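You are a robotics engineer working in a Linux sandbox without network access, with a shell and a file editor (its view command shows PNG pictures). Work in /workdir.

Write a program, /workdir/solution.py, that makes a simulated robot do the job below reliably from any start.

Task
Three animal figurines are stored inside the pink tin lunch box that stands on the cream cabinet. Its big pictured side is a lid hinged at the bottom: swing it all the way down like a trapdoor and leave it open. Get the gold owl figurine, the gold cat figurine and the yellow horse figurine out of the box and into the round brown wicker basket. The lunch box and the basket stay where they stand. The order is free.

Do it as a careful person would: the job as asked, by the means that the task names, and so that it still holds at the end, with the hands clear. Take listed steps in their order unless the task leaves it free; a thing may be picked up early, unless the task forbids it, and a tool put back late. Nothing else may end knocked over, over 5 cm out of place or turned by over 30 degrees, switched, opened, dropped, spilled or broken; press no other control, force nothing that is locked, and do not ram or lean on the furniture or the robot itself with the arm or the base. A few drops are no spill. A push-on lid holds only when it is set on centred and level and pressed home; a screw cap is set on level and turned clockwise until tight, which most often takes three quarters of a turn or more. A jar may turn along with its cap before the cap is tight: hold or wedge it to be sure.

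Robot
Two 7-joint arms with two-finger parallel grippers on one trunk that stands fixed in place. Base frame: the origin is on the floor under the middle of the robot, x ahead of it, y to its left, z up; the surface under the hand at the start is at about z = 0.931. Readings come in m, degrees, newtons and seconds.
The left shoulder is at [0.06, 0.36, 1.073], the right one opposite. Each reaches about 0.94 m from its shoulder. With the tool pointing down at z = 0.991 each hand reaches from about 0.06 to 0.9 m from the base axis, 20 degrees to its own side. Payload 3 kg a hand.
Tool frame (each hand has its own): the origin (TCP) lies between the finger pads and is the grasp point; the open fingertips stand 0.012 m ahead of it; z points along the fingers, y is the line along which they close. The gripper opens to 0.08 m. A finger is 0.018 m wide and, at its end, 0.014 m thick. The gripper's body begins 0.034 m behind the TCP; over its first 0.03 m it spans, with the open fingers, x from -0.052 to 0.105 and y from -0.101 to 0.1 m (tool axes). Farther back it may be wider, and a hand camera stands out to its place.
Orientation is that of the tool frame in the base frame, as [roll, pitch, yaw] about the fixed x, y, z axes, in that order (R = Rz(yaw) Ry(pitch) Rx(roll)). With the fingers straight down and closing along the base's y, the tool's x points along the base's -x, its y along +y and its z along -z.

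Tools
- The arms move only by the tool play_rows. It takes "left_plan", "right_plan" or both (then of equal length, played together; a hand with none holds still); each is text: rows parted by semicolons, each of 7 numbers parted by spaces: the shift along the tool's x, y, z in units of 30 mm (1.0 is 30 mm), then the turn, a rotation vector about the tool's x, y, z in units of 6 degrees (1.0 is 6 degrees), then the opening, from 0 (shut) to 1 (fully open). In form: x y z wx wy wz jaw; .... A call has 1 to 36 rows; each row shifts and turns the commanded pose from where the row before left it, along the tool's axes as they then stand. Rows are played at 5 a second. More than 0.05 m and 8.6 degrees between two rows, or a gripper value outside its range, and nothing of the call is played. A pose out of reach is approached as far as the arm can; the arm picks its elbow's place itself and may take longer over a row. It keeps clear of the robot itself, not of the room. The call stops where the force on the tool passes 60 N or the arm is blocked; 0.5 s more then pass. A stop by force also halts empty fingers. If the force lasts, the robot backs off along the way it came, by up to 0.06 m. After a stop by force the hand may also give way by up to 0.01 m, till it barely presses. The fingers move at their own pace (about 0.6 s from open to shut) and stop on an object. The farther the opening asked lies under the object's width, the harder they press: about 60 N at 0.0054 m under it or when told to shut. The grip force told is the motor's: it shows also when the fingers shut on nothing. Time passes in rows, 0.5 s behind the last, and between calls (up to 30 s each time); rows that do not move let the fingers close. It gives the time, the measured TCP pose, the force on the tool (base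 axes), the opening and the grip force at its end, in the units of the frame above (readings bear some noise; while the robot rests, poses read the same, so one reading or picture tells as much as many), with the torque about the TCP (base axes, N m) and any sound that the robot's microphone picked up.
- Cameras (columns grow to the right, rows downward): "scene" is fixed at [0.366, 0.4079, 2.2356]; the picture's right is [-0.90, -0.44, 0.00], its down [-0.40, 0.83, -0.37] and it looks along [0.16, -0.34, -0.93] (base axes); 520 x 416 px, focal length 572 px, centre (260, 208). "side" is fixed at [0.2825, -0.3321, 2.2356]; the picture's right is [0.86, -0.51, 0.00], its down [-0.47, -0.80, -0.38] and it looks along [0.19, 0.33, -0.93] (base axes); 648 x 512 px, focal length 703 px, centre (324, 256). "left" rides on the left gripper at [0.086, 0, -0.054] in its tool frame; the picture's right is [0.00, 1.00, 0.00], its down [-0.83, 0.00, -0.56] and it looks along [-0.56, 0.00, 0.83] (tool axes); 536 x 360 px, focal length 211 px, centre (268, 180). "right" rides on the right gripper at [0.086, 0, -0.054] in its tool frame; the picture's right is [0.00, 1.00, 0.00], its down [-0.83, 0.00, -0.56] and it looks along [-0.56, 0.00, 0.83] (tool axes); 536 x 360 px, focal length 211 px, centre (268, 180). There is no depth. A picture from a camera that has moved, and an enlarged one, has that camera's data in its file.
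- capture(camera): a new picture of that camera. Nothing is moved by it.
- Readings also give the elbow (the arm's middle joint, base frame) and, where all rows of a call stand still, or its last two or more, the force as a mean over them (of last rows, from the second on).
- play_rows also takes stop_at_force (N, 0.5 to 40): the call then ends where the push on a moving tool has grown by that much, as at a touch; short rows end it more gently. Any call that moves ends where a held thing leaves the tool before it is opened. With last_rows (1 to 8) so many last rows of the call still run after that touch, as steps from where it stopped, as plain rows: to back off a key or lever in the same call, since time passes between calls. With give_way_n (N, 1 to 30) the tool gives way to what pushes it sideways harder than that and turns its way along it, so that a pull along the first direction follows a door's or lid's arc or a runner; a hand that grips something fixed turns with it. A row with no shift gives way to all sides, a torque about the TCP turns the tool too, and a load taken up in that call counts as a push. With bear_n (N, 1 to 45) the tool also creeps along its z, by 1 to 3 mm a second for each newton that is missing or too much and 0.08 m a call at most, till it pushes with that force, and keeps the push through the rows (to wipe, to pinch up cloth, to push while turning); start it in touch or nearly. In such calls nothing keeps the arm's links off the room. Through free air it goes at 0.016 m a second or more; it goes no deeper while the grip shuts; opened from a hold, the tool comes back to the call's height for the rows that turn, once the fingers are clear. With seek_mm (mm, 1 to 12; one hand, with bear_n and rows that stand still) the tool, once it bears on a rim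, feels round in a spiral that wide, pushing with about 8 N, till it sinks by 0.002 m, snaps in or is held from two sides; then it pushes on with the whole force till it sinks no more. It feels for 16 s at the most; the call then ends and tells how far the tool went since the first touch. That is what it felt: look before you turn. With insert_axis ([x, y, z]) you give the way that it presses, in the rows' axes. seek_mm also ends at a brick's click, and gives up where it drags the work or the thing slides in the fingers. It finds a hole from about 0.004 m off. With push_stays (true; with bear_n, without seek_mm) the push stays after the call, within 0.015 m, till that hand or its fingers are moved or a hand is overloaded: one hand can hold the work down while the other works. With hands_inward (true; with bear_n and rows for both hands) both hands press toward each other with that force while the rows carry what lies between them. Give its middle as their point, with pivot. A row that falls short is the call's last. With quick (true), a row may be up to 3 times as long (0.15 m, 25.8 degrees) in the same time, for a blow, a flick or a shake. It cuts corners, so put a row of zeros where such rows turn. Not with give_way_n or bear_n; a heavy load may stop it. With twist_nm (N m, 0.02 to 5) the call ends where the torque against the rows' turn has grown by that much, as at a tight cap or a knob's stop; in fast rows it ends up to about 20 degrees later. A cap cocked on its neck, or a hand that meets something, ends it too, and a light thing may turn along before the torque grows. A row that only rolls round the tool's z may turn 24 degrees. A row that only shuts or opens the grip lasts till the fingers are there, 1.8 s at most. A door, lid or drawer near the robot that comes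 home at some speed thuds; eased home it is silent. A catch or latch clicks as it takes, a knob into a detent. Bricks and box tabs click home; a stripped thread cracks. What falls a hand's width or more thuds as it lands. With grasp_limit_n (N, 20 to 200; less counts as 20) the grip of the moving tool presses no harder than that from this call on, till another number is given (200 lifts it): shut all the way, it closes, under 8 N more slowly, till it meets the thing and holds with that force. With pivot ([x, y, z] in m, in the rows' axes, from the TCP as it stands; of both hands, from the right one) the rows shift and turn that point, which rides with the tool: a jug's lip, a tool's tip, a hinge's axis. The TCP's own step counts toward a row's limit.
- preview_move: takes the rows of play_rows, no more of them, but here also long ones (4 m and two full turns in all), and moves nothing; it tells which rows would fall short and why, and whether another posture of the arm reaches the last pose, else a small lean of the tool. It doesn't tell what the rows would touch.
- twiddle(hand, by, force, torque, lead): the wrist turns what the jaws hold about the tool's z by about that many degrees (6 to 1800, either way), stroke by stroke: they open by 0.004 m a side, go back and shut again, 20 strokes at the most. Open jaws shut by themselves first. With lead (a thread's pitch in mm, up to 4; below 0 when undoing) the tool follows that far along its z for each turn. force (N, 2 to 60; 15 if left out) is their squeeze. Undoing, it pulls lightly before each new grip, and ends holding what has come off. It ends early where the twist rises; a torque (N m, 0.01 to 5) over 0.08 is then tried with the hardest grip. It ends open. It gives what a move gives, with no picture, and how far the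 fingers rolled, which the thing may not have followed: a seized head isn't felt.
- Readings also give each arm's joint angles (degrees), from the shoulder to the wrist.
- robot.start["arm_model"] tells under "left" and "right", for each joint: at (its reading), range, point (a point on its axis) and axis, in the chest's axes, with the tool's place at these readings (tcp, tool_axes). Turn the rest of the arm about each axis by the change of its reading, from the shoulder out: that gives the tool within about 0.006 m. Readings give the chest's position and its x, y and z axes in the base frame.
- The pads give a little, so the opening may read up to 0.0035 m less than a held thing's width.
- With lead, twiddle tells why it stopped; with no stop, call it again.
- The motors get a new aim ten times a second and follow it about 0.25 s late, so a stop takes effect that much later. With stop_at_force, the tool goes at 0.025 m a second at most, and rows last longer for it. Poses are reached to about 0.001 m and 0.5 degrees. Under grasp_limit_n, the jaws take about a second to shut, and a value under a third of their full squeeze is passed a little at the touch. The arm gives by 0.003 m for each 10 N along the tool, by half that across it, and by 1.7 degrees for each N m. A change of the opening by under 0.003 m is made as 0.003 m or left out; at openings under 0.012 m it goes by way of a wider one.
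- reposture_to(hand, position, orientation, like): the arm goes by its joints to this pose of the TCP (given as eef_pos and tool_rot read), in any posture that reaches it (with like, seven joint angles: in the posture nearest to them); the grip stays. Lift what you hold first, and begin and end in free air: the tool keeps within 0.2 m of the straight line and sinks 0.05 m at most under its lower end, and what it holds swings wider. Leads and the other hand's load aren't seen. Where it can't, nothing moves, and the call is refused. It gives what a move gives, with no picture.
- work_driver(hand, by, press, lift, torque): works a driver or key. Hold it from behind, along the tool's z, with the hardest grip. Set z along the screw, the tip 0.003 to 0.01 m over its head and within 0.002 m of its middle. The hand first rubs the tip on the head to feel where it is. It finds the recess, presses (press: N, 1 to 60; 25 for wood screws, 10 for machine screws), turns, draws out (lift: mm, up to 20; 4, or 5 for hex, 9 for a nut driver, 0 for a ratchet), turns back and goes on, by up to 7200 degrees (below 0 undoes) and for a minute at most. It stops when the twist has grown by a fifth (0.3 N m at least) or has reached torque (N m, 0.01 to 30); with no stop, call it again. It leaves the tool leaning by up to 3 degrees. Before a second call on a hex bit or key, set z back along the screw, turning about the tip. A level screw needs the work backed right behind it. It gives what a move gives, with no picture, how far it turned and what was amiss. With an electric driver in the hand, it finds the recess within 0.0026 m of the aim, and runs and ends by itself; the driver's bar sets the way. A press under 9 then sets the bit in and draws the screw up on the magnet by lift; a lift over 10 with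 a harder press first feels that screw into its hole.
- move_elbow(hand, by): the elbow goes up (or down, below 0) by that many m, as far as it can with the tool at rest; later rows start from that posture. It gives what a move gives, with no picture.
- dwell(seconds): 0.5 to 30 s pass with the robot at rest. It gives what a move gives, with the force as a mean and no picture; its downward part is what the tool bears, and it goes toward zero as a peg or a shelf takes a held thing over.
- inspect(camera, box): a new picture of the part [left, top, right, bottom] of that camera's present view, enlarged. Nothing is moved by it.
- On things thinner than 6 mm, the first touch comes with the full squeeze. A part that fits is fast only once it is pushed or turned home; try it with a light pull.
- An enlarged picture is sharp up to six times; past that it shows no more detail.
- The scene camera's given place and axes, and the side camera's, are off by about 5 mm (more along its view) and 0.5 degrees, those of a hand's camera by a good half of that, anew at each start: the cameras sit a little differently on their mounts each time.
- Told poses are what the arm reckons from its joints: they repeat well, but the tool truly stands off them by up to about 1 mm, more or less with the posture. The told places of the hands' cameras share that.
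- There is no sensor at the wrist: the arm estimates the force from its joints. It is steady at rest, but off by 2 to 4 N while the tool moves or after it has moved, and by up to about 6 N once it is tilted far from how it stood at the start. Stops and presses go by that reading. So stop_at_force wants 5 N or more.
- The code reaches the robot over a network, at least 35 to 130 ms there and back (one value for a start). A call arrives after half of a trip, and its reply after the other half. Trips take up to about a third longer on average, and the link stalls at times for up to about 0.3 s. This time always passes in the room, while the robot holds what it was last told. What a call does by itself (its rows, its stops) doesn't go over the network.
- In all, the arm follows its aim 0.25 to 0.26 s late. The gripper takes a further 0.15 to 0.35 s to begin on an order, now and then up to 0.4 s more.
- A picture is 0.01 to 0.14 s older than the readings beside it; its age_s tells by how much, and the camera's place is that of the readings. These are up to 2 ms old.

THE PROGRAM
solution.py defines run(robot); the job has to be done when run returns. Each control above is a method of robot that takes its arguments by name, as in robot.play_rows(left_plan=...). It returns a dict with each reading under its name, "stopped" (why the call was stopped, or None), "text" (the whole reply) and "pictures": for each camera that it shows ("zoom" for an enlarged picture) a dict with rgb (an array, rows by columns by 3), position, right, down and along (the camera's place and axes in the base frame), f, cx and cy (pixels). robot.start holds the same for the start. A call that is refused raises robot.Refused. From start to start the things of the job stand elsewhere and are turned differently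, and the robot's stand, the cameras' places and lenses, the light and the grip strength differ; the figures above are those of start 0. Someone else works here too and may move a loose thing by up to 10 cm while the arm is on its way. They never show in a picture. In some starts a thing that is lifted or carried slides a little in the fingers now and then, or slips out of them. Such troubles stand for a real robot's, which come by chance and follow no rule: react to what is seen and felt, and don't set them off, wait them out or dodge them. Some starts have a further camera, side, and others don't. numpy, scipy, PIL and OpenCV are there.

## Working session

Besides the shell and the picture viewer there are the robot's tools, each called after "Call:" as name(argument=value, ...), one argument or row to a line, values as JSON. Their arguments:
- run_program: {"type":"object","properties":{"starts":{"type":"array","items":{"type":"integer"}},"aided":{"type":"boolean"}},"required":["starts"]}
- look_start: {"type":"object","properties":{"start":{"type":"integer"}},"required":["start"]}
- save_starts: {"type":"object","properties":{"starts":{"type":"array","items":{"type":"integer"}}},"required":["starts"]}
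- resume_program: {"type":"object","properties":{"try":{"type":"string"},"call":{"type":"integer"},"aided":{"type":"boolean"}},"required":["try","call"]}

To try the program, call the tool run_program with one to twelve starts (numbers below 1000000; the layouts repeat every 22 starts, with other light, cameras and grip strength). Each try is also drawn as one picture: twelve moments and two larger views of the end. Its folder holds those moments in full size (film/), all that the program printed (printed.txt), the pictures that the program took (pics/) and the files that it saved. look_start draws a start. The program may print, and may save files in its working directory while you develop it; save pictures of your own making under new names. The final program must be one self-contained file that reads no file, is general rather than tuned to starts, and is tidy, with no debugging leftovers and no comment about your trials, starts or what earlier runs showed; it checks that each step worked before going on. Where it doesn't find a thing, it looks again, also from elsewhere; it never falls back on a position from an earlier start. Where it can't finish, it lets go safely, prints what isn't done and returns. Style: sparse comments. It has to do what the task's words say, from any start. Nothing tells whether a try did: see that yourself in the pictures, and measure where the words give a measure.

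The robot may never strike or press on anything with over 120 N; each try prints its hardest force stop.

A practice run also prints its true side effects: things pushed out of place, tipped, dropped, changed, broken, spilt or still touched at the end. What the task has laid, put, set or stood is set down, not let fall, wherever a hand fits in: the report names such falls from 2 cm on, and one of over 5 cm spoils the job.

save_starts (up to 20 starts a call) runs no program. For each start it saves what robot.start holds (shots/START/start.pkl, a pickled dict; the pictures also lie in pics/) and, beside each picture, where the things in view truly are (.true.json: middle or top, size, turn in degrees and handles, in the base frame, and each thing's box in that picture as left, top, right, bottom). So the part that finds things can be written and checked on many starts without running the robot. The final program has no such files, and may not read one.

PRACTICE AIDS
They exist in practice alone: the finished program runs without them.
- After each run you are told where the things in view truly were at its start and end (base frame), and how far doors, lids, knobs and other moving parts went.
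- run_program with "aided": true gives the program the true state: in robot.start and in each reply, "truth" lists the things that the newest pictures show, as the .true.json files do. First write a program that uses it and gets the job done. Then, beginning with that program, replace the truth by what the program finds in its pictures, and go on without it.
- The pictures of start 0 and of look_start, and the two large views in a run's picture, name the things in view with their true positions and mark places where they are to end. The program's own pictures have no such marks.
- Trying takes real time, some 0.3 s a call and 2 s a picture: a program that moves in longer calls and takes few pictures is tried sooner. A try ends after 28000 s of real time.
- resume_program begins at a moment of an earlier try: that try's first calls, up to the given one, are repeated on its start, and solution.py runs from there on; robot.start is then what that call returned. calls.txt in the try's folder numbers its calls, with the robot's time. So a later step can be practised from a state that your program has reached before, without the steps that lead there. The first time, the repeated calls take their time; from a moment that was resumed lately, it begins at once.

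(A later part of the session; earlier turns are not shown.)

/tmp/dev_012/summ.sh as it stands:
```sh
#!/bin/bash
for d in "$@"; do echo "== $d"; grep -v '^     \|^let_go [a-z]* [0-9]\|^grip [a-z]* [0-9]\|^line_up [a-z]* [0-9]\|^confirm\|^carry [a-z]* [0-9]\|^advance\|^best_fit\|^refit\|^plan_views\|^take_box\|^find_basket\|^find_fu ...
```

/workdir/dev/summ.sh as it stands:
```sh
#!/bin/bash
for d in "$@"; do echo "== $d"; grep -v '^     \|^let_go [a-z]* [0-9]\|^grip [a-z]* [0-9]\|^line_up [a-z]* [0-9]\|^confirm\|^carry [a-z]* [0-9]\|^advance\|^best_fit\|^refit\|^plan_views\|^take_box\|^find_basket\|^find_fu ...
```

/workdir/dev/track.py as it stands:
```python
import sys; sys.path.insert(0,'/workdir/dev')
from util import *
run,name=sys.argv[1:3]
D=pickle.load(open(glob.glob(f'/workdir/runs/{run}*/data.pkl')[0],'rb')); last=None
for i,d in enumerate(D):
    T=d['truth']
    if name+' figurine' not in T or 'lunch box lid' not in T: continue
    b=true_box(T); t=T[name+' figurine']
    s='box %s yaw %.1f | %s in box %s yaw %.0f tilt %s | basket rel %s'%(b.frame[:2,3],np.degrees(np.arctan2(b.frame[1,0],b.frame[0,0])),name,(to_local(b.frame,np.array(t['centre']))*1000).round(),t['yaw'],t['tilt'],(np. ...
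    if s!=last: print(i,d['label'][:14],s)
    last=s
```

```bash
cd /workdir && grep -n "plan_transfer" runs/019_start93/log.txt | head -12; awk 'NR>=330 && NR<=480' runs/019_start93/log.txt | grep -v "best_fit\|refit\|check_basket" | cut -c1-210 | head -5; ls runs/019_start93 runs/019_start93/film
```

```text
73:plan_transfer  1.0s hand left lean 75 w 0.0107 open 0.0307 fall 0.000 cost -0.2 LID goal [0.406 0.056 1.002]
120:plan_transfer  1.3s hand right lean 0 w 0.0107 open 0.0307 fall 0.000 cost 0.3 BASKET goal [ 0.599 -0.249  0.997]
171:plan_transfer  2.6s hand right lean 80 w 0.0287 open 0.0347 fall 0.000 cost 2.9 LID goal [0.423 0.057 1.006]
219:plan_transfer  10.4s hand right lean 80 w 0.0274 open 0.0354 fall 0.000 cost 3.8 LID goal [0.426 0.051 1.007]
269:plan_transfer  TROUBLE the cat is hard to get at
271:plan_transfer  8.1s hand left lean 64 w 0.0363 open 0.0443 fall 0.000 cost 6.1 LID goal [0.428 0.049 0.976]
314:plan_transfer  2.7s hand right lean 0 w 0.0332 open 0.0532 fall 0.000 cost 0.3 BASKET goal [ 0.628 -0.202  0.998]
359:plan_transfer  9.2s hand right lean 75 w -0.0000 open 0.0800 fall 0.000 cost 19.0 LID goal [ 0.554 -0.     0.991]
421:plan_transfer  9.2s hand right lean 76 w -0.0000 open 0.0800 fall 0.000 cost 13.0 LID goal [ 0.555 -0.001  0.995]
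478:plan_transfer  9.4s hand right lean 79 w -0.0000 open 0.0800 fall 0.000 cost 11.8 LID goal [ 0.557 -0.003  0.997]
536:plan_transfer  9.6s hand right lean 75 w 0.0000 open 0.0800 fall 0.000 cost 11.4 LID goal [ 0.561 -0.003  0.993]
592:plan_transfer  9.4s hand right lean 75 w -0.0000 open 0.0800 fall 0.000 cost 10.1 LID goal [ 0.564 -0.006  0.995]
line_up owl 0.4s 
     #204 play r 330.6 [0.4298, 0.0509, 1.0625] F [-0.7, -1.0, 1.7] w 0.0533 q [ 18   2  30 118  -1  61 -11]  gap 0.074 
     #205 play r 331.8 [0.4293, 0.0491, 1.0427] F [-0.5, -1.2, 2.2] w 0.0533 q [ 18   2  30 120  -2  57 -11]  gap 0.074 
     #206 play r 333.9 [0.4308, 0.0494, 1.0031] F [-0.2, 0.2, 2.8] w 0.0533 q [ 19   6  30 122  -4  53 -10]  gap 0.074 
     #207 play r 335.9 [0.4307, 0.0493, 1.0045] F [0.7, -0.5, 4.6] w 0.0328 q [ 19   6  30 123  -4  53  -9]  gap 0.074 
runs/019_start93:
calls.txt
data.pkl
film
film.png
log.txt
pics
printed.txt
solution.py

runs/019_start93/film:
00_0s.png
01_43s.png
02_83s.png
03_122s.png
04_175s.png
05_234s.png
06_355s.png
07_447s.png
08_632s.png
09_935s.png
10_1038s.png
11_1209s.png
```

```bash
cd /workdir && awk '(NR>=171 && NR<=262) || (NR>=536 && NR<=592)' runs/019_start93/log.txt | grep -v "best_fit\|refit\|check_basket\|repo" | sed 's/ q \[.*gap [0-9.-]*//' | cut -c1-170
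```

```text
plan_transfer  2.6s hand right lean 80 w 0.0287 open 0.0347 fall 0.000 cost 2.9 LID goal [0.423 0.057 1.006]
     #111 play r 172.4 [0.4885, 0.0461, 1.0204] F [2.3, 0.5, 1.7] w 0.08 
     pic 34 right 
     pic 35 right zoom
compare  0.1s 0.81 cat err [-2.6  1.9  0.3] 1deg | prior cat err [-0.9  0.2  0.8] 1deg
line_up cat 1.0s 
     #115 play r 177.1 [0.4886, 0.0462, 1.0197] F [1.8, 0.7, 3.1] w 0.0343 
     #116 play r 178.6 [0.5276, 0.036, 1.0071] F [-0.1, 0.7, 0.9] w 0.0343 
     #117 play r 180.8 [0.5642, 0.0262, 1.0008] F [-0.2, 1.2, 2.0] w 0.0343 
     #118 play r 182.4 [0.5643, 0.0262, 1.0005] F [0.3, 1.5, 2.7] w 0.029 
grip cat 0.0s 
     #119 play r 183.2 [0.5648, 0.026, 1.0026] F [1.9, 1.2, -0.5] w 0.029 
     #120 play r 184.2 [0.565, 0.0248, 1.0271] F [2.4, 0.9, 2.1] w 0.0222 
carry cat TROUBLE the cat slid in the fingers
     #122 play r 187.4 [0.5654, 0.0254, 1.0321] F [0.8, 1.8, 1.1] w 0.012 
     #123 play r 189.4 [0.5122, 0.0385, 1.0713] F [2.1, 0.8, 0.9] w 0.012 
     #124 play r 191.1 [0.5125, 0.0381, 1.0714] F [1.8, 0.4, 2.2] w 0.08 
let_go cat 0.0s 
advance cat TROUBLE the cat slid in the fingers
plan_views  0.1s right
     pic 36 right 
     pic 37 right zoom
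     pic 38 right 
     pic 39 right zoom
     pic 40 scene 
     pic 41 side 
compare  0.1s 0.55 owl err [1.  1.3 0.6] 2deg | prior owl err [0.2 0.1 1.1] 1deg
find_figure  4.6s 0.72 cat err [ 0.3  0.3 -0.9] 3deg
examine (array([0.571, 0.091, 0.935]), 0.11) 9.3s 0
advance cat 9.3s 
plan_transfer  10.4s hand right lean 80 w 0.0274 open 0.0354 fall 0.000 cost 3.8 LID goal [0.426 0.051 1.007]
     #140 play r 225.2 [0.4805, 0.1271, 1.0549] F [1.2, 1.8, 0.1] w 0.08 
     pic 42 right 
     pic 43 scene 
     pic 44 side 
     pic 45 right zoom
compare  0.1s 0.80 cat err [ 1.4  1.3 -1.3] 3deg | prior cat err [ 0.3  0.3 -0.9] 3deg
line_up cat 2.1s 
     #146 play r 231.4 [0.4806, 0.1271, 1.0541] F [1.7, 1.6, 1.6] w 0.0354 
     #147 play r 234.2 [0.5571, 0.0508, 1.0062] F [1.1, 2.2, 2.9] w 0.0354 
     #148 play r 236.4 [0.5838, 0.0226, 0.9992] F [0.9, 2.5, 3.2] w 0.0354 
     #149 play r 238.6 [0.5837, 0.0227, 0.9993] F [1.3, 1.7, 2.4] w 0.0 
grip cat TROUBLE the cat wasn't gripped
     #150 play r 240.1 [0.5837, 0.0227, 0.9993] F [1.3, 1.7, 2.4] w 0.012 
     #151 play r 242.1 [0.5182, 0.0888, 1.0151] F [3.2, -0.8, 0.6] w 0.012 
     #152 play r 243.9 [0.5185, 0.0893, 1.0154] F [2.0, 0.0, 2.0] w 0.08 
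let_go cat 0.0s 
advance cat TROUBLE the cat wasn't gripped
plan_views  0.1s right
     pic 46 right 
     pic 47 right zoom
     pic 48 right 
     pic 49 right zoom
     pic 50 scene 
     pic 51 side 
plan_transfer  9.6s hand right lean 75 w 0.0000 open 0.0800 fall 0.000 cost 11.4 LID goal [ 0.561 -0.003  0.993]
     #324 play r 531.6 [0.4897, 0.0912, 1.062] F [1.3, 2.0, 1.9] w 0.08 
     pic 99 right 
     pic 100 right zoom
compare  0.1s 0.69 cat err [ 0.3  2.5 -0.2] 2deg | prior cat err [0.8 0.5 0.3] 1deg
line_up cat 0.4s 
     #328 play r 534.4 [0.4897, 0.0912, 1.062] F [1.4, 2.0, 1.9] w 0.08 
     #329 play r 537.2 [0.5606, 0.0141, 1.0042] F [0.1, 1.9, 1.8] w 0.08 
     #330 play r 539.6 [0.5877, -0.0157, 0.9934] F [1.1, 0.2, 3.1] w 0.08 
grip cat 0.0s 
     #331 play r 540.4 [0.5875, -0.0156, 0.9964] F [2.7, -0.4, 0.4] w 0.08 
     #332 play r 541.7 [0.5616, -0.0017, 0.9956] F [3.3, -0.3, 3.0] w 0.08 
     #333 play r 542.9 [0.5617, -0.0032, 0.9891] F [1.1, -0.1, 2.9] w 0.08 
carry cat 0.0s 
     #334 play r 544.1 [0.5617, -0.0032, 0.9891] F [1.0, 0.0, 2.8] w 0.08 
     #335 play r 546.1 [0.4997, 0.0639, 1.0136] F [3.0, 0.0, 1.6] w 0.08 
     #336 play r 547.3 [0.4998, 0.0638, 1.0137] F [2.8, 0.0, 1.7] w 0.08 
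let_go cat 0.0s 
     pic 101 right 
     pic 102 right zoom
compare  0.1s 0.20 cat err [-25.6  13.6  -1.7] 1deg | prior cat err [-26.8  14.2  -1.4] 1deg
confirm cat 0.3s 
advance cat 10.3s 
plan_views  0.1s right
     pic 103 right 
     pic 104 right zoom
     pic 105 right 
     pic 106 right zoom
     pic 107 scene 
     pic 108 side 
find_figure  4.6s 0.64 cat err [ 1.  -0.5  0.2] 2deg
examine (array([0.582, 0.083, 0.934]), 0.11) 7.9s 0
advance cat 7.9s 
plan_transfer  9.4s hand right lean 75 w -0.0000 open 0.0800 fall 0.000 cost 10.1 LID goal [ 0.564 -0.006  0.995]
```

View /workdir/runs/019_start93/film.png

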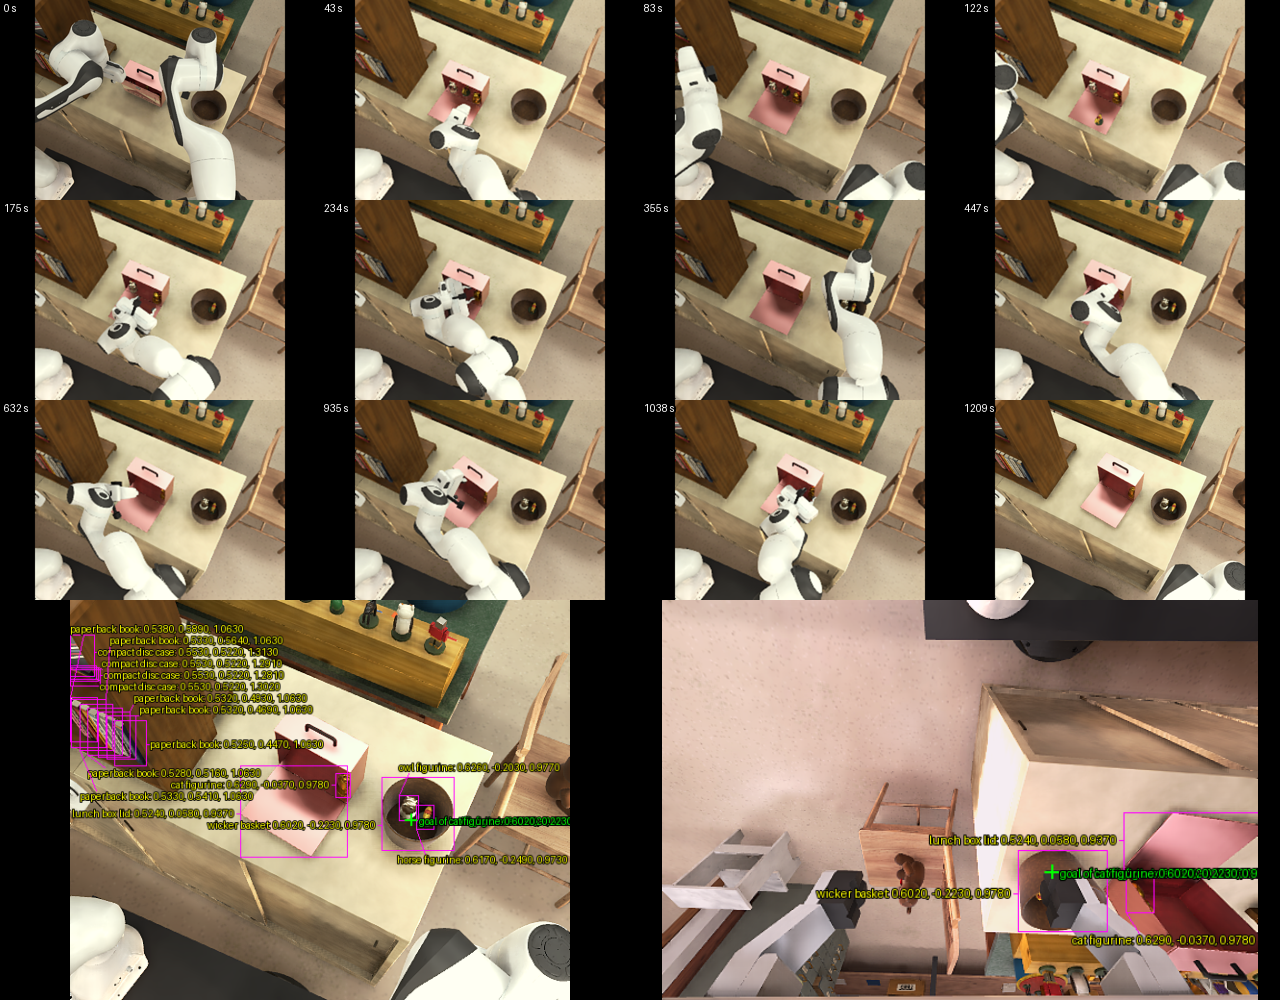

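Call:
run_program(
  starts=[93,102,103,104,105,106,107,108,109,110,111,112],
  aided=true,
)

```text
start 93: the program ran to its end; ended at 383 s after 262 calls; force stops 0; side effects: none; picture: runs/023_start93/film.png
truly, at the start (base frame, m): lunch box lid middle [0.537, 0.092, 1.018], turned to 7.0 degrees (shut 0.0, open 90.0); owl figurine middle [0.575, 0.154, 0.975], turned -94.0 degrees; wicker basket middle [0.602, -0.223, 0.978], turned 134.0 degrees; horse figurine middle [0.578, 0.089, 0.971], turned -94.0 degrees; cat figurine middle [0.567, 0.024, 0.978], turned -94.0 degrees; lunch box middle [0.591, 0.088, 1.03], turned -94.0 degrees; paperback book middle [0.525, 0.447, 1.063], turned -4.0 degrees; compact disc case middle [0.553, 0.522, 1.281], turned -96.0 degrees; compact disc case middle [0.553, 0.522, 1.291], turned -92.0 degrees; compact disc case middle [0.553, 0.522, 1.302], turned -96.0 degrees; paperback book middle [0.532, 0.469, 1.063], turned -4.0 degrees; compact disc case middle [0.553, 0.522, 1.313], turned -97.0 degrees; paperback book middle [0.532, 0.493, 1.063], turned -4.0 degrees; paperback book middle [0.528, 0.516, 1.063], turned -4.0 degrees; paperback book middle [0.533, 0.541, 1.063], turned -4.0 degrees; paperback book middle [0.533, 0.564, 1.063], turned -4.0 degrees
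truly, at the end (base frame, m): lunch box lid middle [0.467, 0.098, 0.937], turned to 88.2 degrees (shut 0.0, open 90.0); owl figurine middle [0.571, -0.224, 0.977], turned -72.0 degrees; wicker basket middle [0.602, -0.223, 0.978], turned 134.0 degrees; horse figurine middle [0.615, -0.193, 0.973], turned -111.0 degrees; cat figurine middle [0.616, -0.251, 0.98], turned -94.0 degrees; compact disc case middle [0.553, 0.522, 1.281], turned -96.0 degrees; compact disc case middle [0.553, 0.522, 1.291], turned -92.0 degrees; paperback book middle [0.525, 0.447, 1.063], turned -4.0 degrees; compact disc case middle [0.553, 0.522, 1.302], turned -96.0 degrees; compact disc case middle [0.553, 0.522, 1.313], turned -97.0 degrees; paperback book middle [0.532, 0.469, 1.063], turned -4.0 degrees; paperback book middle [0.532, 0.493, 1.063], turned -4.0 degrees; paperback book middle [0.528, 0.516, 1.063], turned -4.0 degrees; paperback book middle [0.533, 0.541, 1.063], turned -4.0 degrees; paperback book middle [0.533, 0.564, 1.063], turned -4.0 degrees; paperback book middle [0.538, 0.589, 1.063], turned -4.0 degrees
truly, parts that move: lunch box lid turns from 0 (shut) to 90 (open) degrees: 7 at the start, 7 to 88.2 on the way, 88.2 at the end
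events: ['#69 carry horse: stopped in row 5 (left hand): the held thing left the tool; the comman'] cpu 67

start 102: the program ran to its end; ended at 570 s after 357 calls; force stops 0; side effects: none; picture: runs/023_start102/film.png
truly, at the start (base frame, m): lunch box lid middle [0.767, 0.081, 1.014], turned to 7.0 degrees (shut 0.0, open 90.0); owl figurine middle [0.808, 0.143, 0.97], turned -95.0 degrees; wicker basket middle [0.583, -0.144, 0.972], turned 159.0 degrees; horse figurine middle [0.81, 0.077, 0.966], turned -95.0 degrees; cat figurine middle [0.798, 0.013, 0.973], turned -95.0 degrees; paperback book middle [0.606, 0.42, 1.056], turned -5.0 degrees; compact disc case middle [0.635, 0.495, 1.274], turned -97.0 degrees; compact disc case middle [0.635, 0.495, 1.304], turned -98.0 degrees; paperback book middle [0.613, 0.443, 1.056], turned -5.0 degrees; paperback book middle [0.614, 0.466, 1.056], turned -5.0 degrees; paperback book middle [0.61, 0.49, 1.056], turned -5.0 degrees; paperback book middle [0.616, 0.514, 1.056], turned -5.0 degrees; paperback book middle [0.616, 0.538, 1.056], turned -5.0 degrees; paperback book middle [0.621, 0.562, 1.056], turned -5.0 degrees
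truly, at the end (base frame, m): lunch box lid middle [0.693, 0.088, 0.931], turned to 88.2 degrees (shut 0.0, open 90.0); owl figurine middle [0.598, -0.17, 0.972], turned -112.0 degrees; wicker basket middle [0.584, -0.145, 0.972], turned 159.0 degrees; horse figurine middle [0.593, -0.117, 0.968], turned -95.0 degrees; cat figurine middle [0.807, 0.133, 0.943], turned 11.0 degrees; compact disc case middle [0.635, 0.495, 1.274], turned -97.0 degrees; compact disc case middle [0.635, 0.495, 1.304], turned -98.0 degrees; paperback book middle [0.606, 0.42, 1.056], turned -5.0 degrees; paperback book middle [0.613, 0.443, 1.056], turned -5.0 degrees; paperback book middle [0.61, 0.49, 1.056], turned -5.0 degrees; paperback book middle [0.614, 0.466, 1.056], turned -5.0 degrees; paperback book middle [0.616, 0.514, 1.056], turned -5.0 degrees; paperback book middle [0.616, 0.538, 1.056], turned -5.0 degrees; paperback book middle [0.621, 0.562, 1.056], turned -5.0 degrees; paperback book middle [0.625, 0.585, 1.056], turned -5.0 degrees
truly, parts that move: lunch box lid turns from 0 (shut) to 90 (open) degrees: 7 at the start, 7 to 88.2 on the way, 88.2 at the end
Not done: the cat isn't in the basket (no way found to take the cat).
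events: ['#142 carry cat: stopped in row 5 (left hand): the held thing left the tool; the comman', '#177 carry cat: stopped in row 5 (left hand): the held thing left the tool; the comman', '#213 carry cat: stopped in row 5 (left hand): the held thing left the tool; the comman', "#311 grip cat: the cat wasn't gripped", "#339 grip cat: the cat wasn't gripped", '#353 plan_transfer : no way found to take the cat', '#353 plan_transfer : no way found to take the cat', '#353 plan_transfer : no way found to take the cat'] cpu 170

start 103: the program ran to its end; ended at 358 s after 225 calls; force stops 0; side effects: none; picture: runs/023_start103/film.png
truly, at the start (base frame, m): lunch box lid middle [0.617, 0.129, 1.016], turned to 7.0 degrees (shut 0.0, open 90.0); owl figurine middle [0.651, 0.194, 0.97], turned -90.0 degrees; wicker basket middle [0.547, -0.125, 0.975], turned 159.0 degrees; horse figurine middle [0.66, 0.129, 0.966], turned -90.0 degrees; cat figurine middle [0.652, 0.064, 0.973], turned -90.0 degrees; compact disc case middle [0.605, 0.559, 1.285], turned -87.0 degrees; compact disc case middle [0.605, 0.559, 1.275], turned -91.0 degrees; compact disc case middle [0.605, 0.559, 1.296], turned -91.0 degrees; compact disc case middle [0.605, 0.559, 1.306], turned -93.0 degrees; paperback book middle [0.584, 0.482, 1.053], turned 0.0 degrees; lunch box middle [0.673, 0.129, 1.029], turned -90.0 degrees; paperback book middle [0.588, 0.505, 1.053], turned 0.0 degrees; paperback book middle [0.587, 0.528, 1.053], turned 0.0 degrees; paperback book middle [0.581, 0.552, 1.053], turned 0.0 degrees; paperback book middle [0.584, 0.577, 1.053], turned 0.0 degrees; paperback book middle [0.582, 0.6, 1.053], turned 0.0 degrees
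truly, at the end (base frame, m): lunch box lid middle [0.542, 0.129, 0.932], turned to 88.2 degrees (shut 0.0, open 90.0); owl figurine middle [0.568, -0.148, 0.972], turned -91.0 degrees; wicker basket middle [0.545, -0.127, 0.975], turned 160.0 degrees; horse figurine middle [0.554, -0.099, 0.968], turned -90.0 degrees; cat figurine middle [0.513, -0.141, 0.975], turned -69.0 degrees; compact disc case middle [0.605, 0.559, 1.275], turned -91.0 degrees; compact disc case middle [0.605, 0.559, 1.285], turned -87.0 degrees; paperback book middle [0.584, 0.482, 1.053], turned 0.0 degrees; compact disc case middle [0.605, 0.559, 1.296], turned -91.0 degrees; compact disc case middle [0.605, 0.559, 1.306], turned -93.0 degrees; paperback book middle [0.588, 0.505, 1.053], turned 0.0 degrees; paperback book middle [0.587, 0.528, 1.053], turned 0.0 degrees; paperback book middle [0.581, 0.552, 1.053], turned 0.0 degrees; paperback book middle [0.584, 0.577, 1.053], turned 0.0 degrees; paperback book middle [0.582, 0.6, 1.053], turned 0.0 degrees; paperback book middle [0.585, 0.625, 1.053], turned 0.0 degrees
truly, parts that move: lunch box lid turns from 0 (shut) to 90 (open) degrees: 7 at the start, 7 to 88.2 on the way, 88.2 at the end
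events: [] cpu 68

start 104: the program ran to its end; ended at 328 s after 212 calls; force stops 0; side effects: none; picture: runs/023_start104/film.png
truly, at the start (base frame, m): lunch box lid middle [0.652, 0.126, 1.015], turned to 7.0 degrees (shut 0.0, open 90.0); owl figurine middle [0.687, 0.19, 0.971], turned -90.0 degrees; wicker basket middle [0.653, -0.167, 0.974], turned 17.0 degrees; horse figurine middle [0.695, 0.125, 0.967], turned -90.0 degrees; cat figurine middle [0.687, 0.06, 0.974], turned -90.0 degrees; compact disc case middle [0.586, 0.556, 1.299], turned -92.0 degrees; compact disc case middle [0.586, 0.556, 1.288], turned -88.0 degrees; compact disc case middle [0.586, 0.556, 1.277], turned -92.0 degrees; paperback book middle [0.564, 0.479, 1.055], turned 0.0 degrees; paperback book middle [0.569, 0.502, 1.055], turned 0.0 degrees; paperback book middle [0.568, 0.525, 1.055], turned 0.0 degrees; paperback book middle [0.562, 0.549, 1.055], turned 0.0 degrees; paperback book middle [0.565, 0.574, 1.055], turned 0.0 degrees; paperback book middle [0.564, 0.597, 1.055], turned 0.0 degrees
truly, at the end (base frame, m): lunch box lid middle [0.578, 0.126, 0.933], turned to 88.2 degrees (shut 0.0, open 90.0); owl figurine middle [0.652, -0.132, 0.972], turned -99.0 degrees; wicker basket middle [0.648, -0.166, 0.974], turned 20.0 degrees; horse figurine middle [0.612, -0.167, 0.969], turned -85.0 degrees; cat figurine middle [0.674, -0.178, 0.976], turned -96.0 degrees; compact disc case middle [0.586, 0.556, 1.277], turned -92.0 degrees; compact disc case middle [0.586, 0.556, 1.288], turned -88.0 degrees; paperback book middle [0.564, 0.479, 1.055], turned 0.0 degrees; compact disc case middle [0.586, 0.556, 1.299], turned -92.0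 degrees; paperback book middle [0.569, 0.502, 1.055], turned 0.0 degrees; paperback book middle [0.568, 0.525, 1.055], turned 0.0 degrees; paperback book middle [0.562, 0.549, 1.055], turned 0.0 degrees; paperback book middle [0.565, 0.574, 1.055], turned 0.0 degrees; paperback book middle [0.564, 0.597, 1.055], turned 0.0 degrees; paperback book middle [0.566, 0.622, 1.055], turned 0.0 degrees; paperback book middle [0.568, 0.645, 1.055], turned 0.0 degrees
truly, parts that move: lunch box lid turns from 0 (shut) to 90 (open) degrees: 7 at the start, 7 to 88.2 on the way, 88.2 at the end
events: [] cpu 62

start 105: the program ran to its end; ended at 611 s after 357 calls; force stops 0; side effects: none; picture: runs/023_start105/film.png
truly, at the start (base frame, m): lunch box lid middle [0.771, 0.131, 1.024], turned to 7.0 degrees (shut 0.0, open 90.0); owl figurine middle [0.803, 0.197, 0.979], turned -89.0 degrees; wicker basket middle [0.806, -0.117, 0.986], turned 44.0 degrees; horse figurine middle [0.812, 0.132, 0.975], turned -89.0 degrees; cat figurine middle [0.806, 0.067, 0.982], turned -89.0 degrees; compact disc case middle [0.591, 0.619, 1.296], turned -86.0 degrees; compact disc case middle [0.591, 0.619, 1.286], turned -90.0 degrees; paperback book middle [0.57, 0.542, 1.068], turned 1.0 degrees; paperback book middle [0.575, 0.565, 1.068], turned 1.0 degrees; paperback book middle [0.573, 0.588, 1.068], turned 1.0 degrees; paperback book middle [0.567, 0.611, 1.068], turned 1.0 degrees; paperback book middle [0.57, 0.636, 1.068], turned 1.0 degrees
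truly, at the end (base frame, m): lunch box lid middle [0.697, 0.123, 0.943], turned to 88.2 degrees (shut 0.0, open 90.0); owl figurine middle [0.811, -0.151, 0.981], turned -108.0 degrees; wicker basket middle [0.808, -0.121, 0.986], turned 44.0 degrees; horse figurine middle [0.769, -0.12, 0.977], turned -90.0 degrees; cat figurine middle [0.83, -0.105, 0.957], turned -102.0 degrees; paperback book middle [0.57, 0.542, 1.068], turned 1.0 degrees; paperback book middle [0.575, 0.565, 1.068], turned 1.0 degrees; compact disc case middle [0.591, 0.619, 1.286], turned -90.0 degrees; paperback book middle [0.573, 0.588, 1.068], turned 1.0 degrees; compact disc case middle [0.591, 0.619, 1.296], turned -86.0 degrees; paperback book middle [0.567, 0.611, 1.068], turned 1.0 degrees; paperback book middle [0.57, 0.636, 1.068], turned 1.0 degrees; paperback book middle [0.567, 0.659, 1.068], turned 1.0 degrees; paperback book middle [0.569, 0.684, 1.068], turned 1.0 degrees; paperback book middle [0.571, 0.708, 1.068], turned 1.0 degrees
truly, parts that move: lunch box lid turns from 0 (shut) to 90 (open) degrees: 7 at the start, 7 to 88.2 on the way, 88.2 at the end
events: ['#143 carry cat: stopped in row 5 (right hand): the held thing left the tool; the comma', '#209 carry cat: stopped in row 6 (right hand): the held thing left the tool; the comma'] cpu 205

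start 106: the program ran to its end; ended at 353 s after 239 calls; force stops 0; side effects: none; picture: runs/023_start106/film.png
truly, at the start (base frame, m): lunch box lid middle [0.688, 0.279, 1.009], turned to 7.0 degrees (shut 0.0, open 90.0); owl figurine middle [0.719, 0.345, 0.967], turned -87.0 degrees; wicker basket middle [0.625, -0.097, 0.971], turned 177.0 degrees; horse figurine middle [0.729, 0.281, 0.963], turned -87.0 degrees; cat figurine middle [0.726, 0.216, 0.97], turned -87.0 degrees; compact disc case middle [0.501, 0.63, 1.302], turned -91.0 degrees; compact disc case middle [0.501, 0.63, 1.292], turned -89.0 degrees; compact disc case middle [0.501, 0.63, 1.282], turned -85.0 degrees; compact disc case middle [0.501, 0.63, 1.271], turned -89.0 degrees; paperback book middle [0.483, 0.552, 1.053], turned 3.0 degrees; paperback book middle [0.487, 0.576, 1.053], turned 3.0 degrees; paperback book middle [0.484, 0.599, 1.053], turned 3.0 degrees; paperback book middle [0.477, 0.622, 1.053], turned 3.0 degrees; paperback book middle [0.48, 0.647, 1.053], turned 3.0 degrees; paperback book middle [0.477, 0.67, 1.053], turned 3.0 degrees; paperback book middle [0.478, 0.695, 1.053], turned 3.0 degrees
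truly, at the end (base frame, m): lunch box lid middle [0.615, 0.274, 0.928], turned to 88.2 degrees (shut 0.0, open 90.0); owl figurine middle [0.653, -0.077, 0.969], turned -25.0 degrees; wicker basket middle [0.625, -0.097, 0.971], turned 177.0 degrees; horse figurine middle [0.636, -0.124, 0.965], turned -108.0 degrees; cat figurine middle [0.597, -0.08, 0.972], turned -95.0 degrees; paperback book middle [0.483, 0.552, 1.053], turned 3.0 degrees; compact disc case middle [0.501, 0.63, 1.271], turned -89.0 degrees; compact disc case middle [0.501, 0.63, 1.282], turned -85.0 degrees; compact disc case middle [0.501, 0.63, 1.292], turned -89.0 degrees; compact disc case middle [0.501, 0.63, 1.302], turned -91.0 degrees; paperback book middle [0.487, 0.576, 1.053], turned 3.0 degrees; paperback book middle [0.484, 0.599, 1.053], turned 3.0 degrees; paperback book middle [0.477, 0.622, 1.053], turned 3.0 degrees; paperback book middle [0.48, 0.647, 1.053], turned 3.0 degrees; paperback book middle [0.477, 0.67, 1.053], turned 3.0 degrees; paperback book middle [0.478, 0.695, 1.053], turned 3.0 degrees
truly, parts that move: lunch box lid turns from 0 (shut) to 90 (open) degrees: 7 at the start, 7 to 88.2 on the way, 88.2 at the end
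events: [] cpu 73

start 107: the program ran to its end; ended at 310 s after 220 calls; force stops 0; side effects: none; picture: runs/023_start107/film.png
truly, at the start (base frame, m): lunch box lid middle [0.757, -0.328, 1.021], turned to 7.0 degrees (shut 0.0, open 90.0); owl figurine middle [0.824, -0.298, 0.977], turned -128.0 degrees; wicker basket middle [0.461, -0.486, 0.982], turned -142.0 degrees; horse figurine middle [0.79, -0.353, 0.973], turned -128.0 degrees; cat figurine middle [0.745, -0.4, 0.98], turned -128.0 degrees; paperback book middle [0.776, 0.137, 1.064], turned -38.0 degrees; paperback book middle [0.789, 0.156, 1.064], turned -38.0 degrees; paperback book middle [0.799, 0.178, 1.064], turned -38.0 degrees; paperback book middle [0.817, 0.195, 1.064], turned -38.0 degrees; paperback book middle [0.83, 0.215, 1.064], turned -38.0 degrees; paperback book middle [0.847, 0.233, 1.064], turned -38.0 degrees; paperback book middle [0.863, 0.25, 1.064], turned -38.0 degrees
truly, at the end (base frame, m): lunch box lid middle [0.7, -0.282, 0.939], turned to 88.2 degrees (shut 0.0, open 90.0); owl figurine middle [0.424, -0.477, 0.983], turned -168.0 degrees; wicker basket middle [0.461, -0.484, 0.982], turned -143.0 degrees; horse figurine middle [0.472, -0.508, 0.975], turned -129.0 degrees; cat figurine middle [0.467, -0.456, 0.983], turned -129.0 degrees
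truly, parts that move: lunch box lid turns from 0 (shut) to 90 (open) degrees: 7 at the start, 7 to 88.2 on the way, 88.2 at the end
events: [] cpu 58

start 108: the program ran to its end; ended at 338 s after 219 calls; force stops 0; side effects: none; picture: runs/023_start108/film.png
truly, at the start (base frame, m): lunch box lid middle [0.652, 0.189, 1.021], turned to 7.1 degrees (shut 0.0, open 90.0); owl figurine middle [0.686, 0.254, 0.977], turned -90.0 degrees; wicker basket middle [0.667, -0.104, 0.98], turned -36.0 degrees; horse figurine middle [0.694, 0.189, 0.974], turned -90.0 degrees; cat figurine middle [0.688, 0.124, 0.981], turned -90.0 degrees; paperback book middle [0.497, 0.541, 1.062], turned 0.0 degrees; paperback book middle [0.502, 0.564, 1.062], turned 0.0 degrees; paperback book middle [0.5, 0.587, 1.062], turned 0.0 degrees; lunch box middle [0.706, 0.189, 1.034], turned -90.0 degrees; paperback book middle [0.494, 0.61, 1.062], turned 0.0 degrees; paperback book middle [0.498, 0.635, 1.062], turned 0.0 degrees
truly, at the end (base frame, m): lunch box lid middle [0.579, 0.188, 0.94], turned to 88.2 degrees (shut 0.0, open 90.0); owl figurine middle [0.65, -0.134, 0.979], turned -90.0 degrees; wicker basket middle [0.666, -0.103, 0.98], turned -36.0 degrees; horse figurine middle [0.693, -0.104, 0.975], turned -89.0 degrees; cat figurine middle [0.659, -0.071, 0.982], turned -89.0 degrees; paperback book middle [0.497, 0.541, 1.062], turned 0.0 degrees; paperback book middle [0.502, 0.564, 1.062], turned 0.0 degrees; paperback book middle [0.5, 0.587, 1.062], turned 0.0 degrees; paperback book middle [0.494, 0.61, 1.062], turned 0.0 degrees; paperback book middle [0.498, 0.635, 1.062], turned 0.0 degrees
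truly, parts that move: lunch box lid turns from 0 (shut) to 90 (open) degrees: 7.1 at the start, 7.1 to 88.2 on the way, 88.2 at the end
events: [] cpu 65

start 109: the program ran to its end; ended at 314 s after 226 calls; force stops 0; side effects: none; picture: runs/023_start109/film.png
truly, at the start (base frame, m): lunch box lid middle [0.712, 0.062, 1.01], turned to 7.0 degrees (shut 0.0, open 90.0); owl figurine middle [0.75, 0.124, 0.969], turned -95.0 degrees; wicker basket middle [0.561, -0.226, 0.971], turned -168.0 degrees; horse figurine middle [0.753, 0.059, 0.965], turned -95.0 degrees; cat figurine middle [0.742, -0.005, 0.972], turned -95.0 degrees; paperback book middle [0.551, 0.467, 1.054], turned -5.0 degrees; paperback book middle [0.557, 0.49, 1.054], turned -5.0 degrees; paperback book middle [0.558, 0.513, 1.054], turned -5.0 degrees; paperback book middle [0.554, 0.537, 1.054], turned -5.0 degrees; lunch box middle [0.766, 0.058, 1.022], turned -95.0 degrees
truly, at the end (base frame, m): lunch box lid middle [0.641, 0.068, 0.93], turned to 88.2 degrees (shut 0.0, open 90.0); owl figurine middle [0.53, -0.249, 0.971], turned -97.0 degrees; wicker basket middle [0.561, -0.226, 0.971], turned -168.0 degrees; horse figurine middle [0.571, -0.194, 0.967], turned -98.0 degrees; cat figurine middle [0.583, -0.244, 0.974], turned -93.0 degrees; paperback book middle [0.551, 0.467, 1.054], turned -5.0 degrees; paperback book middle [0.557, 0.49, 1.054], turned -5.0 degrees; paperback book middle [0.558, 0.513, 1.054], turned -5.0 degrees; paperback book middle [0.554, 0.537, 1.054], turned -5.0 degrees; paperback book middle [0.559, 0.562, 1.054], turned -5.0 degrees; paperback book middle [0.559, 0.585, 1.054], turned -5.0 degrees; paperback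 book middle [0.564, 0.61, 1.054], turned -5.0 degrees; paperback book middle [0.567, 0.633, 1.054], turned -5.0 degrees
truly, parts that move: lunch box lid turns from 0 (shut) to 90 (open) degrees: 7 at the start, 7 to 88.2 on the way, 88.2 at the end
events: ['refused'] cpu 57

start 110: the program ran to its end; ended at 361 s after 241 calls; force stops 0; side effects: none; picture: runs/023_start110/film.png
truly, at the start (base frame, m): lunch box lid middle [0.722, 0.188, 1.021], turned to 7.0 degrees (shut 0.0, open 90.0); owl figurine middle [0.759, 0.252, 0.976], turned -92.0 degrees; wicker basket middle [0.591, -0.178, 0.978], turned 177.0 degrees; horse figurine middle [0.765, 0.186, 0.972], turned -92.0 degrees; cat figurine middle [0.756, 0.122, 0.979], turned -92.0 degrees; compact disc case middle [0.562, 0.551, 1.314], turned -95.0 degrees; compact disc case middle [0.562, 0.551, 1.303], turned -93.0 degrees; compact disc case middle [0.562, 0.551, 1.292], turned -89.0 degrees; compact disc case middle [0.562, 0.551, 1.281], turned -93.0 degrees; paperback book middle [0.538, 0.475, 1.064], turned -2.0 degrees; paperback book middle [0.544, 0.498, 1.064], turned -2.0 degrees; paperback book middle [0.543, 0.521, 1.064], turned -2.0 degrees; paperback book middle [0.538, 0.544, 1.064], turned -2.0 degrees; paperback book middle [0.542, 0.569, 1.064], turned -2.0 degrees; paperback book middle [0.54, 0.593, 1.064], turned -2.0 degrees
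truly, at the end (base frame, m): lunch box lid middle [0.648, 0.19, 0.938], turned to 88.2 degrees (shut 0.0, open 90.0); owl figurine middle [0.606, -0.153, 0.978], turned -91.0 degrees; wicker basket middle [0.591, -0.179, 0.978], turned 177.0 degrees; horse figurine middle [0.555, -0.178, 0.974], turned -92.0 degrees; cat figurine middle [0.604, -0.203, 0.981], turned -92.0 degrees; paperback book middle [0.538, 0.475, 1.064], turned -2.0 degrees; compact disc case middle [0.562, 0.551, 1.281], turned -93.0 degrees; compact disc case middle [0.562, 0.551, 1.292], turned -89.0 degrees; compact disc case middle [0.562, 0.551, 1.303], turned -93.0 degrees; compact disc case middle [0.562, 0.551, 1.314], turned -95.0 degrees; paperback book middle [0.544, 0.498, 1.064], turned -2.0 degrees; paperback book middle [0.543, 0.521, 1.064], turned -2.0 degrees; paperback book middle [0.538, 0.544, 1.064], turned -2.0 degrees; paperback book middle [0.542, 0.569, 1.064], turned -2.0 degrees; paperback book middle [0.54, 0.593, 1.064], turned -2.0 degrees; paperback book middle [0.544, 0.617, 1.064], turned -2.0 degrees
truly, parts that move: lunch box lid turns from 0 (shut) to 90 (open) degrees: 7 at the start, 7 to 88.2 on the way, 88.2 at the end
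events: ['refused'] cpu 63

start 111: the program ran to its end; ended at 551 s after 349 calls; force stops 0; side effects: none; picture: runs/023_start111/film.png
truly, at the start (base frame, m): lunch box lid middle [0.695, 0.133, 1.018], turned to 7.0 degrees (shut 0.0, open 90.0); owl figurine middle [0.737, 0.194, 0.971], turned -96.0 degrees; wicker basket middle [0.615, -0.194, 0.975], turned 30.0 degrees; horse figurine middle [0.738, 0.128, 0.968], turned -96.0 degrees; cat figurine middle [0.723, 0.065, 0.974], turned -96.0 degrees; compact disc case middle [0.632, 0.572, 1.307], turned -99.0 degrees; compact disc case middle [0.632, 0.572, 1.297], turned -98.0 degrees; compact disc case middle [0.632, 0.572, 1.287], turned -93.0 degrees; compact disc case middle [0.632, 0.572, 1.277], turned -98.0 degrees; paperback book middle [0.602, 0.498, 1.06], turned -6.0 degrees; paperback book middle [0.609, 0.521, 1.06], turned -6.0 degrees; paperback book middle [0.61, 0.544, 1.06], turned -6.0 degrees; paperback book middle [0.607, 0.568, 1.06], turned -6.0 degrees; paperback book middle [0.613, 0.592, 1.06], turned -6.0 degrees
truly, at the end (base frame, m): lunch box lid middle [0.621, 0.141, 0.934], turned to 88.2 degrees (shut 0.0, open 90.0); owl figurine middle [0.627, -0.226, 0.973], turned -83.0 degrees; wicker basket middle [0.613, -0.197, 0.975], turned 32.0 degrees; horse figurine middle [0.571, -0.195, 0.969], turned -98.0 degrees; cat figurine middle [0.62, -0.166, 0.976], turned -5.0 degrees; paperback book middle [0.602, 0.498, 1.06], turned -6.0 degrees; paperback book middle [0.609, 0.521, 1.06], turned -6.0 degrees; compact disc case middle [0.632, 0.572, 1.277], turned -98.0 degrees; compact disc case middle [0.632, 0.572, 1.287], turned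 -93.0 degrees; compact disc case middle [0.632, 0.572, 1.297], turned -98.0 degrees; compact disc case middle [0.632, 0.572, 1.307], turned -99.0 degrees; paperback book middle [0.61, 0.544, 1.06], turned -6.0 degrees; paperback book middle [0.607, 0.568, 1.06], turned -6.0 degrees; paperback book middle [0.613, 0.592, 1.06], turned -6.0 degrees; paperback book middle [0.614, 0.615, 1.06], turned -6.0 degrees
truly, parts that move: lunch box lid turns from 0 (shut) to 90 (open) degrees: 7 at the start, 7 to 88.2 on the way, 88.2 at the end
events: ['#110 carry cat: stopped in row 2 (right hand): the held thing left the tool; the comma', '#186 carry cat: stopped in row 4 (right hand): the held thing left the tool; the comma', '#263 carry owl: stopped in row 6 (left hand): the held thing left the tool; the comman'] cpu 152

start 112: the program ran to its end; ended at 321 s after 214 calls; force stops 0; side effects: none; picture: runs/023_start112/film.png
truly, at the start (base frame, m): lunch box lid middle [0.581, 0.17, 1.016], turned to 7.0 degrees (shut 0.0, open 90.0); owl figurine middle [0.612, 0.237, 0.97], turned -86.0 degrees; wicker basket middle [0.551, -0.086, 0.975], turned -165.0 degrees; horse figurine middle [0.625, 0.173, 0.966], turned -86.0 degrees; cat figurine middle [0.622, 0.107, 0.973], turned -86.0 degrees; lunch box middle [0.638, 0.174, 1.029], turned -86.0 degrees; paperback book middle [0.527, 0.52, 1.058], turned 4.0 degrees; paperback book middle [0.53, 0.543, 1.058], turned 4.0 degrees; paperback book middle [0.527, 0.566, 1.058], turned 4.0 degrees; paperback book middle [0.52, 0.589, 1.058], turned 4.0 degrees; paperback book middle [0.521, 0.614, 1.058], turned 4.0 degrees; paperback book middle [0.518, 0.637, 1.058], turned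 4.0 degrees
truly, at the end (base frame, m): lunch box lid middle [0.508, 0.164, 0.932], turned to 88.2 degrees (shut 0.0, open 90.0); owl figurine middle [0.542, -0.121, 0.972], turned -86.0 degrees; wicker basket middle [0.55, -0.083, 0.975], turned -167.0 degrees; horse figurine middle [0.579, -0.085, 0.968], turned -87.0 degrees; cat figurine middle [0.543, -0.05, 0.975], turned -89.0 degrees; paperback book middle [0.527, 0.52, 1.058], turned 4.0 degrees; paperback book middle [0.53, 0.543, 1.058], turned 4.0 degrees; paperback book middle [0.527, 0.566, 1.058], turned 4.0 degrees; paperback book middle [0.52, 0.589, 1.058], turned 4.0 degrees; paperback book middle [0.521, 0.614, 1.058], turned 4.0 degrees; paperback book middle [0.518, 0.637, 1.058], turned 4.0 degrees; paperback book middle [0.518, 0.662, 1.058], turned 4.0 degrees; paperback book middle [0.519, 0.686, 1.058], turned 4.0 degrees
truly, parts that move: lunch box lid turns from 0 (shut) to 90 (open) degrees: 7 at the start, 7 to 88.2 on the way, 88.2 at the end
events: [] cpu 58
```

```bash
cd /workdir && dev/summ.sh runs/023_start102 | grep -v "^compare.*horse" | sed -n 8,80p; python dev/track.py 023_start102 cat | cut -c1-130
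```

```text
plan_transfer  0.9s hand left lean 75 w 0.0110 open 0.0310 fall 0.000 cost 0.2 LID goal [0.63  0.049 0.999]
plan_transfer  1.3s hand right lean 10 w 0.0110 open 0.0310 fall 0.000 cost 0.4 BASKET goal [ 0.576 -0.115  0.993]
plan_transfer  2.6s hand left lean 50 w 0.0302 open 0.0382 fall 0.000 cost 2.5 LID goal [0.649 0.047 1.   ]
compare  0.1s 0.79 cat err [-1.5  1.9  0.5] 3deg | prior cat err [-0.9  0.6  1. ] 1deg
compare  0.1s 0.75 cat err [0.7 0.9 0.8] 3deg | prior cat err [0.6 1.2 0.4] 0deg
plan_transfer  1.7s hand left lean 10 w 0.0302 open 0.0502 fall 0.000 cost 0.2 BASKET goal [ 0.594 -0.168  0.997]
compare  0.1s 0.80 cat err [-0.4  0.1  1.5] 1deg | prior cat err [0.6 1.2 0.4] 0deg
carry cat TROUBLE stopped in row 5 (left hand): the held thing left the tool; the commanded pose is now the measured one
compare  0.2s 0.70 owl err [ 0.5 -0.   0.1] 1deg | prior owl err [-0.9  0.1  0.2] 1deg
find_figure  4.8s 0.95 cat err [-0.4  0.5  1.7] 2deg
examine (array([0.65 , 0.046, 1.074]), 0.19) 5.5s 1
find_figure  4.7s 0.89 cat err [0.  0.9 1.7] 1deg
examine (array([0.685, 0.038, 0.971]), 0.08) 7.7s 0
plan_transfer  1.4s hand left lean 10 w 0.0308 open 0.0508 fall 0.000 cost 0.3 BASKET goal [ 0.595 -0.167  0.999]
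compare  0.1s 0.81 cat err [0.5 0.6 1.9] 1deg | prior cat err [0.  0.9 1.7] 1deg
carry cat TROUBLE stopped in row 5 (left hand): the held thing left the tool; the commanded pose is now the measured one
compare  0.1s 0.69 owl err [-0.  -0.1  0.3] 1deg | prior owl err [-0.9  0.1  0.2] 1deg
find_figure  4.3s 0.89 cat err [-0.7  0.3  2.1] 2deg
examine (array([0.686, 0.038, 1.067]), 0.19) 5.1s 1
find_figure  4.4s 0.80 cat err [-0.   0.6  2.1] 1deg
examine (array([0.708, 0.044, 0.97 ]), 0.08) 6.0s 0
plan_transfer  1.0s hand left lean 10 w 0.0308 open 0.0508 fall 0.000 cost 0.3 BASKET goal [ 0.597 -0.167  0.999]
compare  0.1s 0.83 cat err [0.6 0.3 2.3] 1deg | prior cat err [-0.   0.6  2.1] 1deg
carry cat TROUBLE stopped in row 5 (left hand): the held thing left the tool; the commanded pose is now the measured one
compare  0.2s 0.62 owl err [-0.2 -0.3  0.1] 1deg | prior owl err [-0.9  0.1  0.2] 1deg
find_figure  6.5s 0.86 cat lying? est [0.816 0.084 0.948] up -0.17 true [0.825, 0.091, 0.943] tilt 103
examine (array([0.709, 0.045, 1.084]), 0.19) 7.1s 1
compare  0.2s 0.63 owl err [-0.4  0.5 -0.1] 2deg | prior owl err [-0.9  0.1  0.2] 1deg
find_figure  7.2s 0.89 cat lying? est [0.817 0.086 0.946] up -0.20 true [0.825, 0.091, 0.943] tilt 103
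examine (array([0.816, 0.084, 0.948]), 0.08) 9.2s 0
plan_transfer  3.3s hand left lean 80 w 0.0338 open 0.0418 fall 0.000 cost 2.3 LID goal [0.649 0.048 0.999]
compare  0.1s 0.59 owl err [-1.2 -0.3 -0.2] 1deg | prior owl err [-0.4  0.5 -0.1] 2deg
compare  0.1s 0.68 owl err [-2.2  0.9  0.6] 4deg | prior owl err [-4.2 -1.2  0.4] 2deg
plan_transfer  2.5s hand right lean 0 w 0.0338 open 0.0538 fall 0.000 cost 0.5 BASKET goal [ 0.596 -0.168  0.994]
compare  0.1s 0.73 owl err [-0.7 -0.7  0.8] 1deg | prior owl err [-4.2 -1.2  0.4] 2deg
compare  0.1s 0.45 owl err [ 0.3 -0.2 -0.7] 1deg | prior owl err [-0.4 -2.2 -0.7] 2deg
plan_transfer  7.4s hand left lean 27 w 0.0314 open 0.0394 fall 0.000 cost 10.6 LID goal [0.61  0.044 0.968]
compare  0.1s 0.77 cat lying? est [0.817 0.086 0.946] up -0.18 true [0.825, 0.091, 0.943] tilt 103 | prior cat lying? est [0.817 0.086 0.946] up -0.20 true [0.825, 0.091,
grip cat TROUBLE the cat wasn't gripped
find_figure  7.6s 0.80 cat lying? est [0.816 0.114 0.946] up -0.15 true [0.816, 0.121, 0.943] tilt 103
examine (array([0.799, 0.079, 0.929]), 0.11) 10.8s 0
plan_transfer  6.8s hand left lean 46 w 0.0257 open 0.0337 fall 0.000 cost 11.4 LID goal [0.647 0.02  0.982]
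compare  0.1s 0.80 cat lying? est [0.815 0.114 0.946] up -0.16 true [0.816, 0.121, 0.943] tilt 103 | prior cat lying? est [0.816 0.114 0.946] up -0.15 true [0.816, 0.121,
grip cat TROUBLE the cat wasn't gripped
find_figure  7.5s 0.88 cat lying? est [0.807 0.125 0.945] up -0.19 true [0.807, 0.133, 0.943] tilt 103
examine (array([0.803, 0.079, 0.929]), 0.11) 9.2s 0
plan_transfer  TROUBLE no way found to take the cat
plan_transfer  TROUBLE no way found to take the cat
plan_transfer  TROUBLE no way found to take the cat
0 survey  box [0.778 0.08 ] yaw -5.1 | cat in box [ 26. -65.  44.] yaw -95 tilt 0 | basket rel [215. 157.   1.]
38 confirm cat box [0.778 0.08 ] yaw -5.1 | cat in box [-123.  -46.   51.] yaw -96 tilt 2 | basket rel [ 68. 189.   8.]
44 examine (array box [0.778 0.08 ] yaw -5.1 | cat in box [-88. -51.  50.] yaw -128 tilt 2 | basket rel [103. 181.   7.]
56 examine (array box [0.778 0.08 ] yaw -5.1 | cat in box [-65. -42.  50.] yaw -136 tilt 2 | basket rel [126. 188.   7.]
68 examine (array box [0.778 0.08 ] yaw -5.1 | cat in box [46. 15. 14.] yaw -41 tilt 103 | basket rel [242. 235. -29.]
93 confirm owl box [0.778 0.08 ] yaw -5.1 | cat in box [46. 15. 14.] yaw -41 tilt 103 | basket rel [241. 236. -29.]
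101 examine (array box [0.778 0.08 ] yaw -5.1 | cat in box [34. 44. 14.] yaw 9 tilt 103 | basket rel [232. 266. -29.]
111 examine (array box [0.778 0.08 ] yaw -5.1 | cat in box [24. 55. 14.] yaw 11 tilt 103 | basket rel [223. 278. -29.]
```

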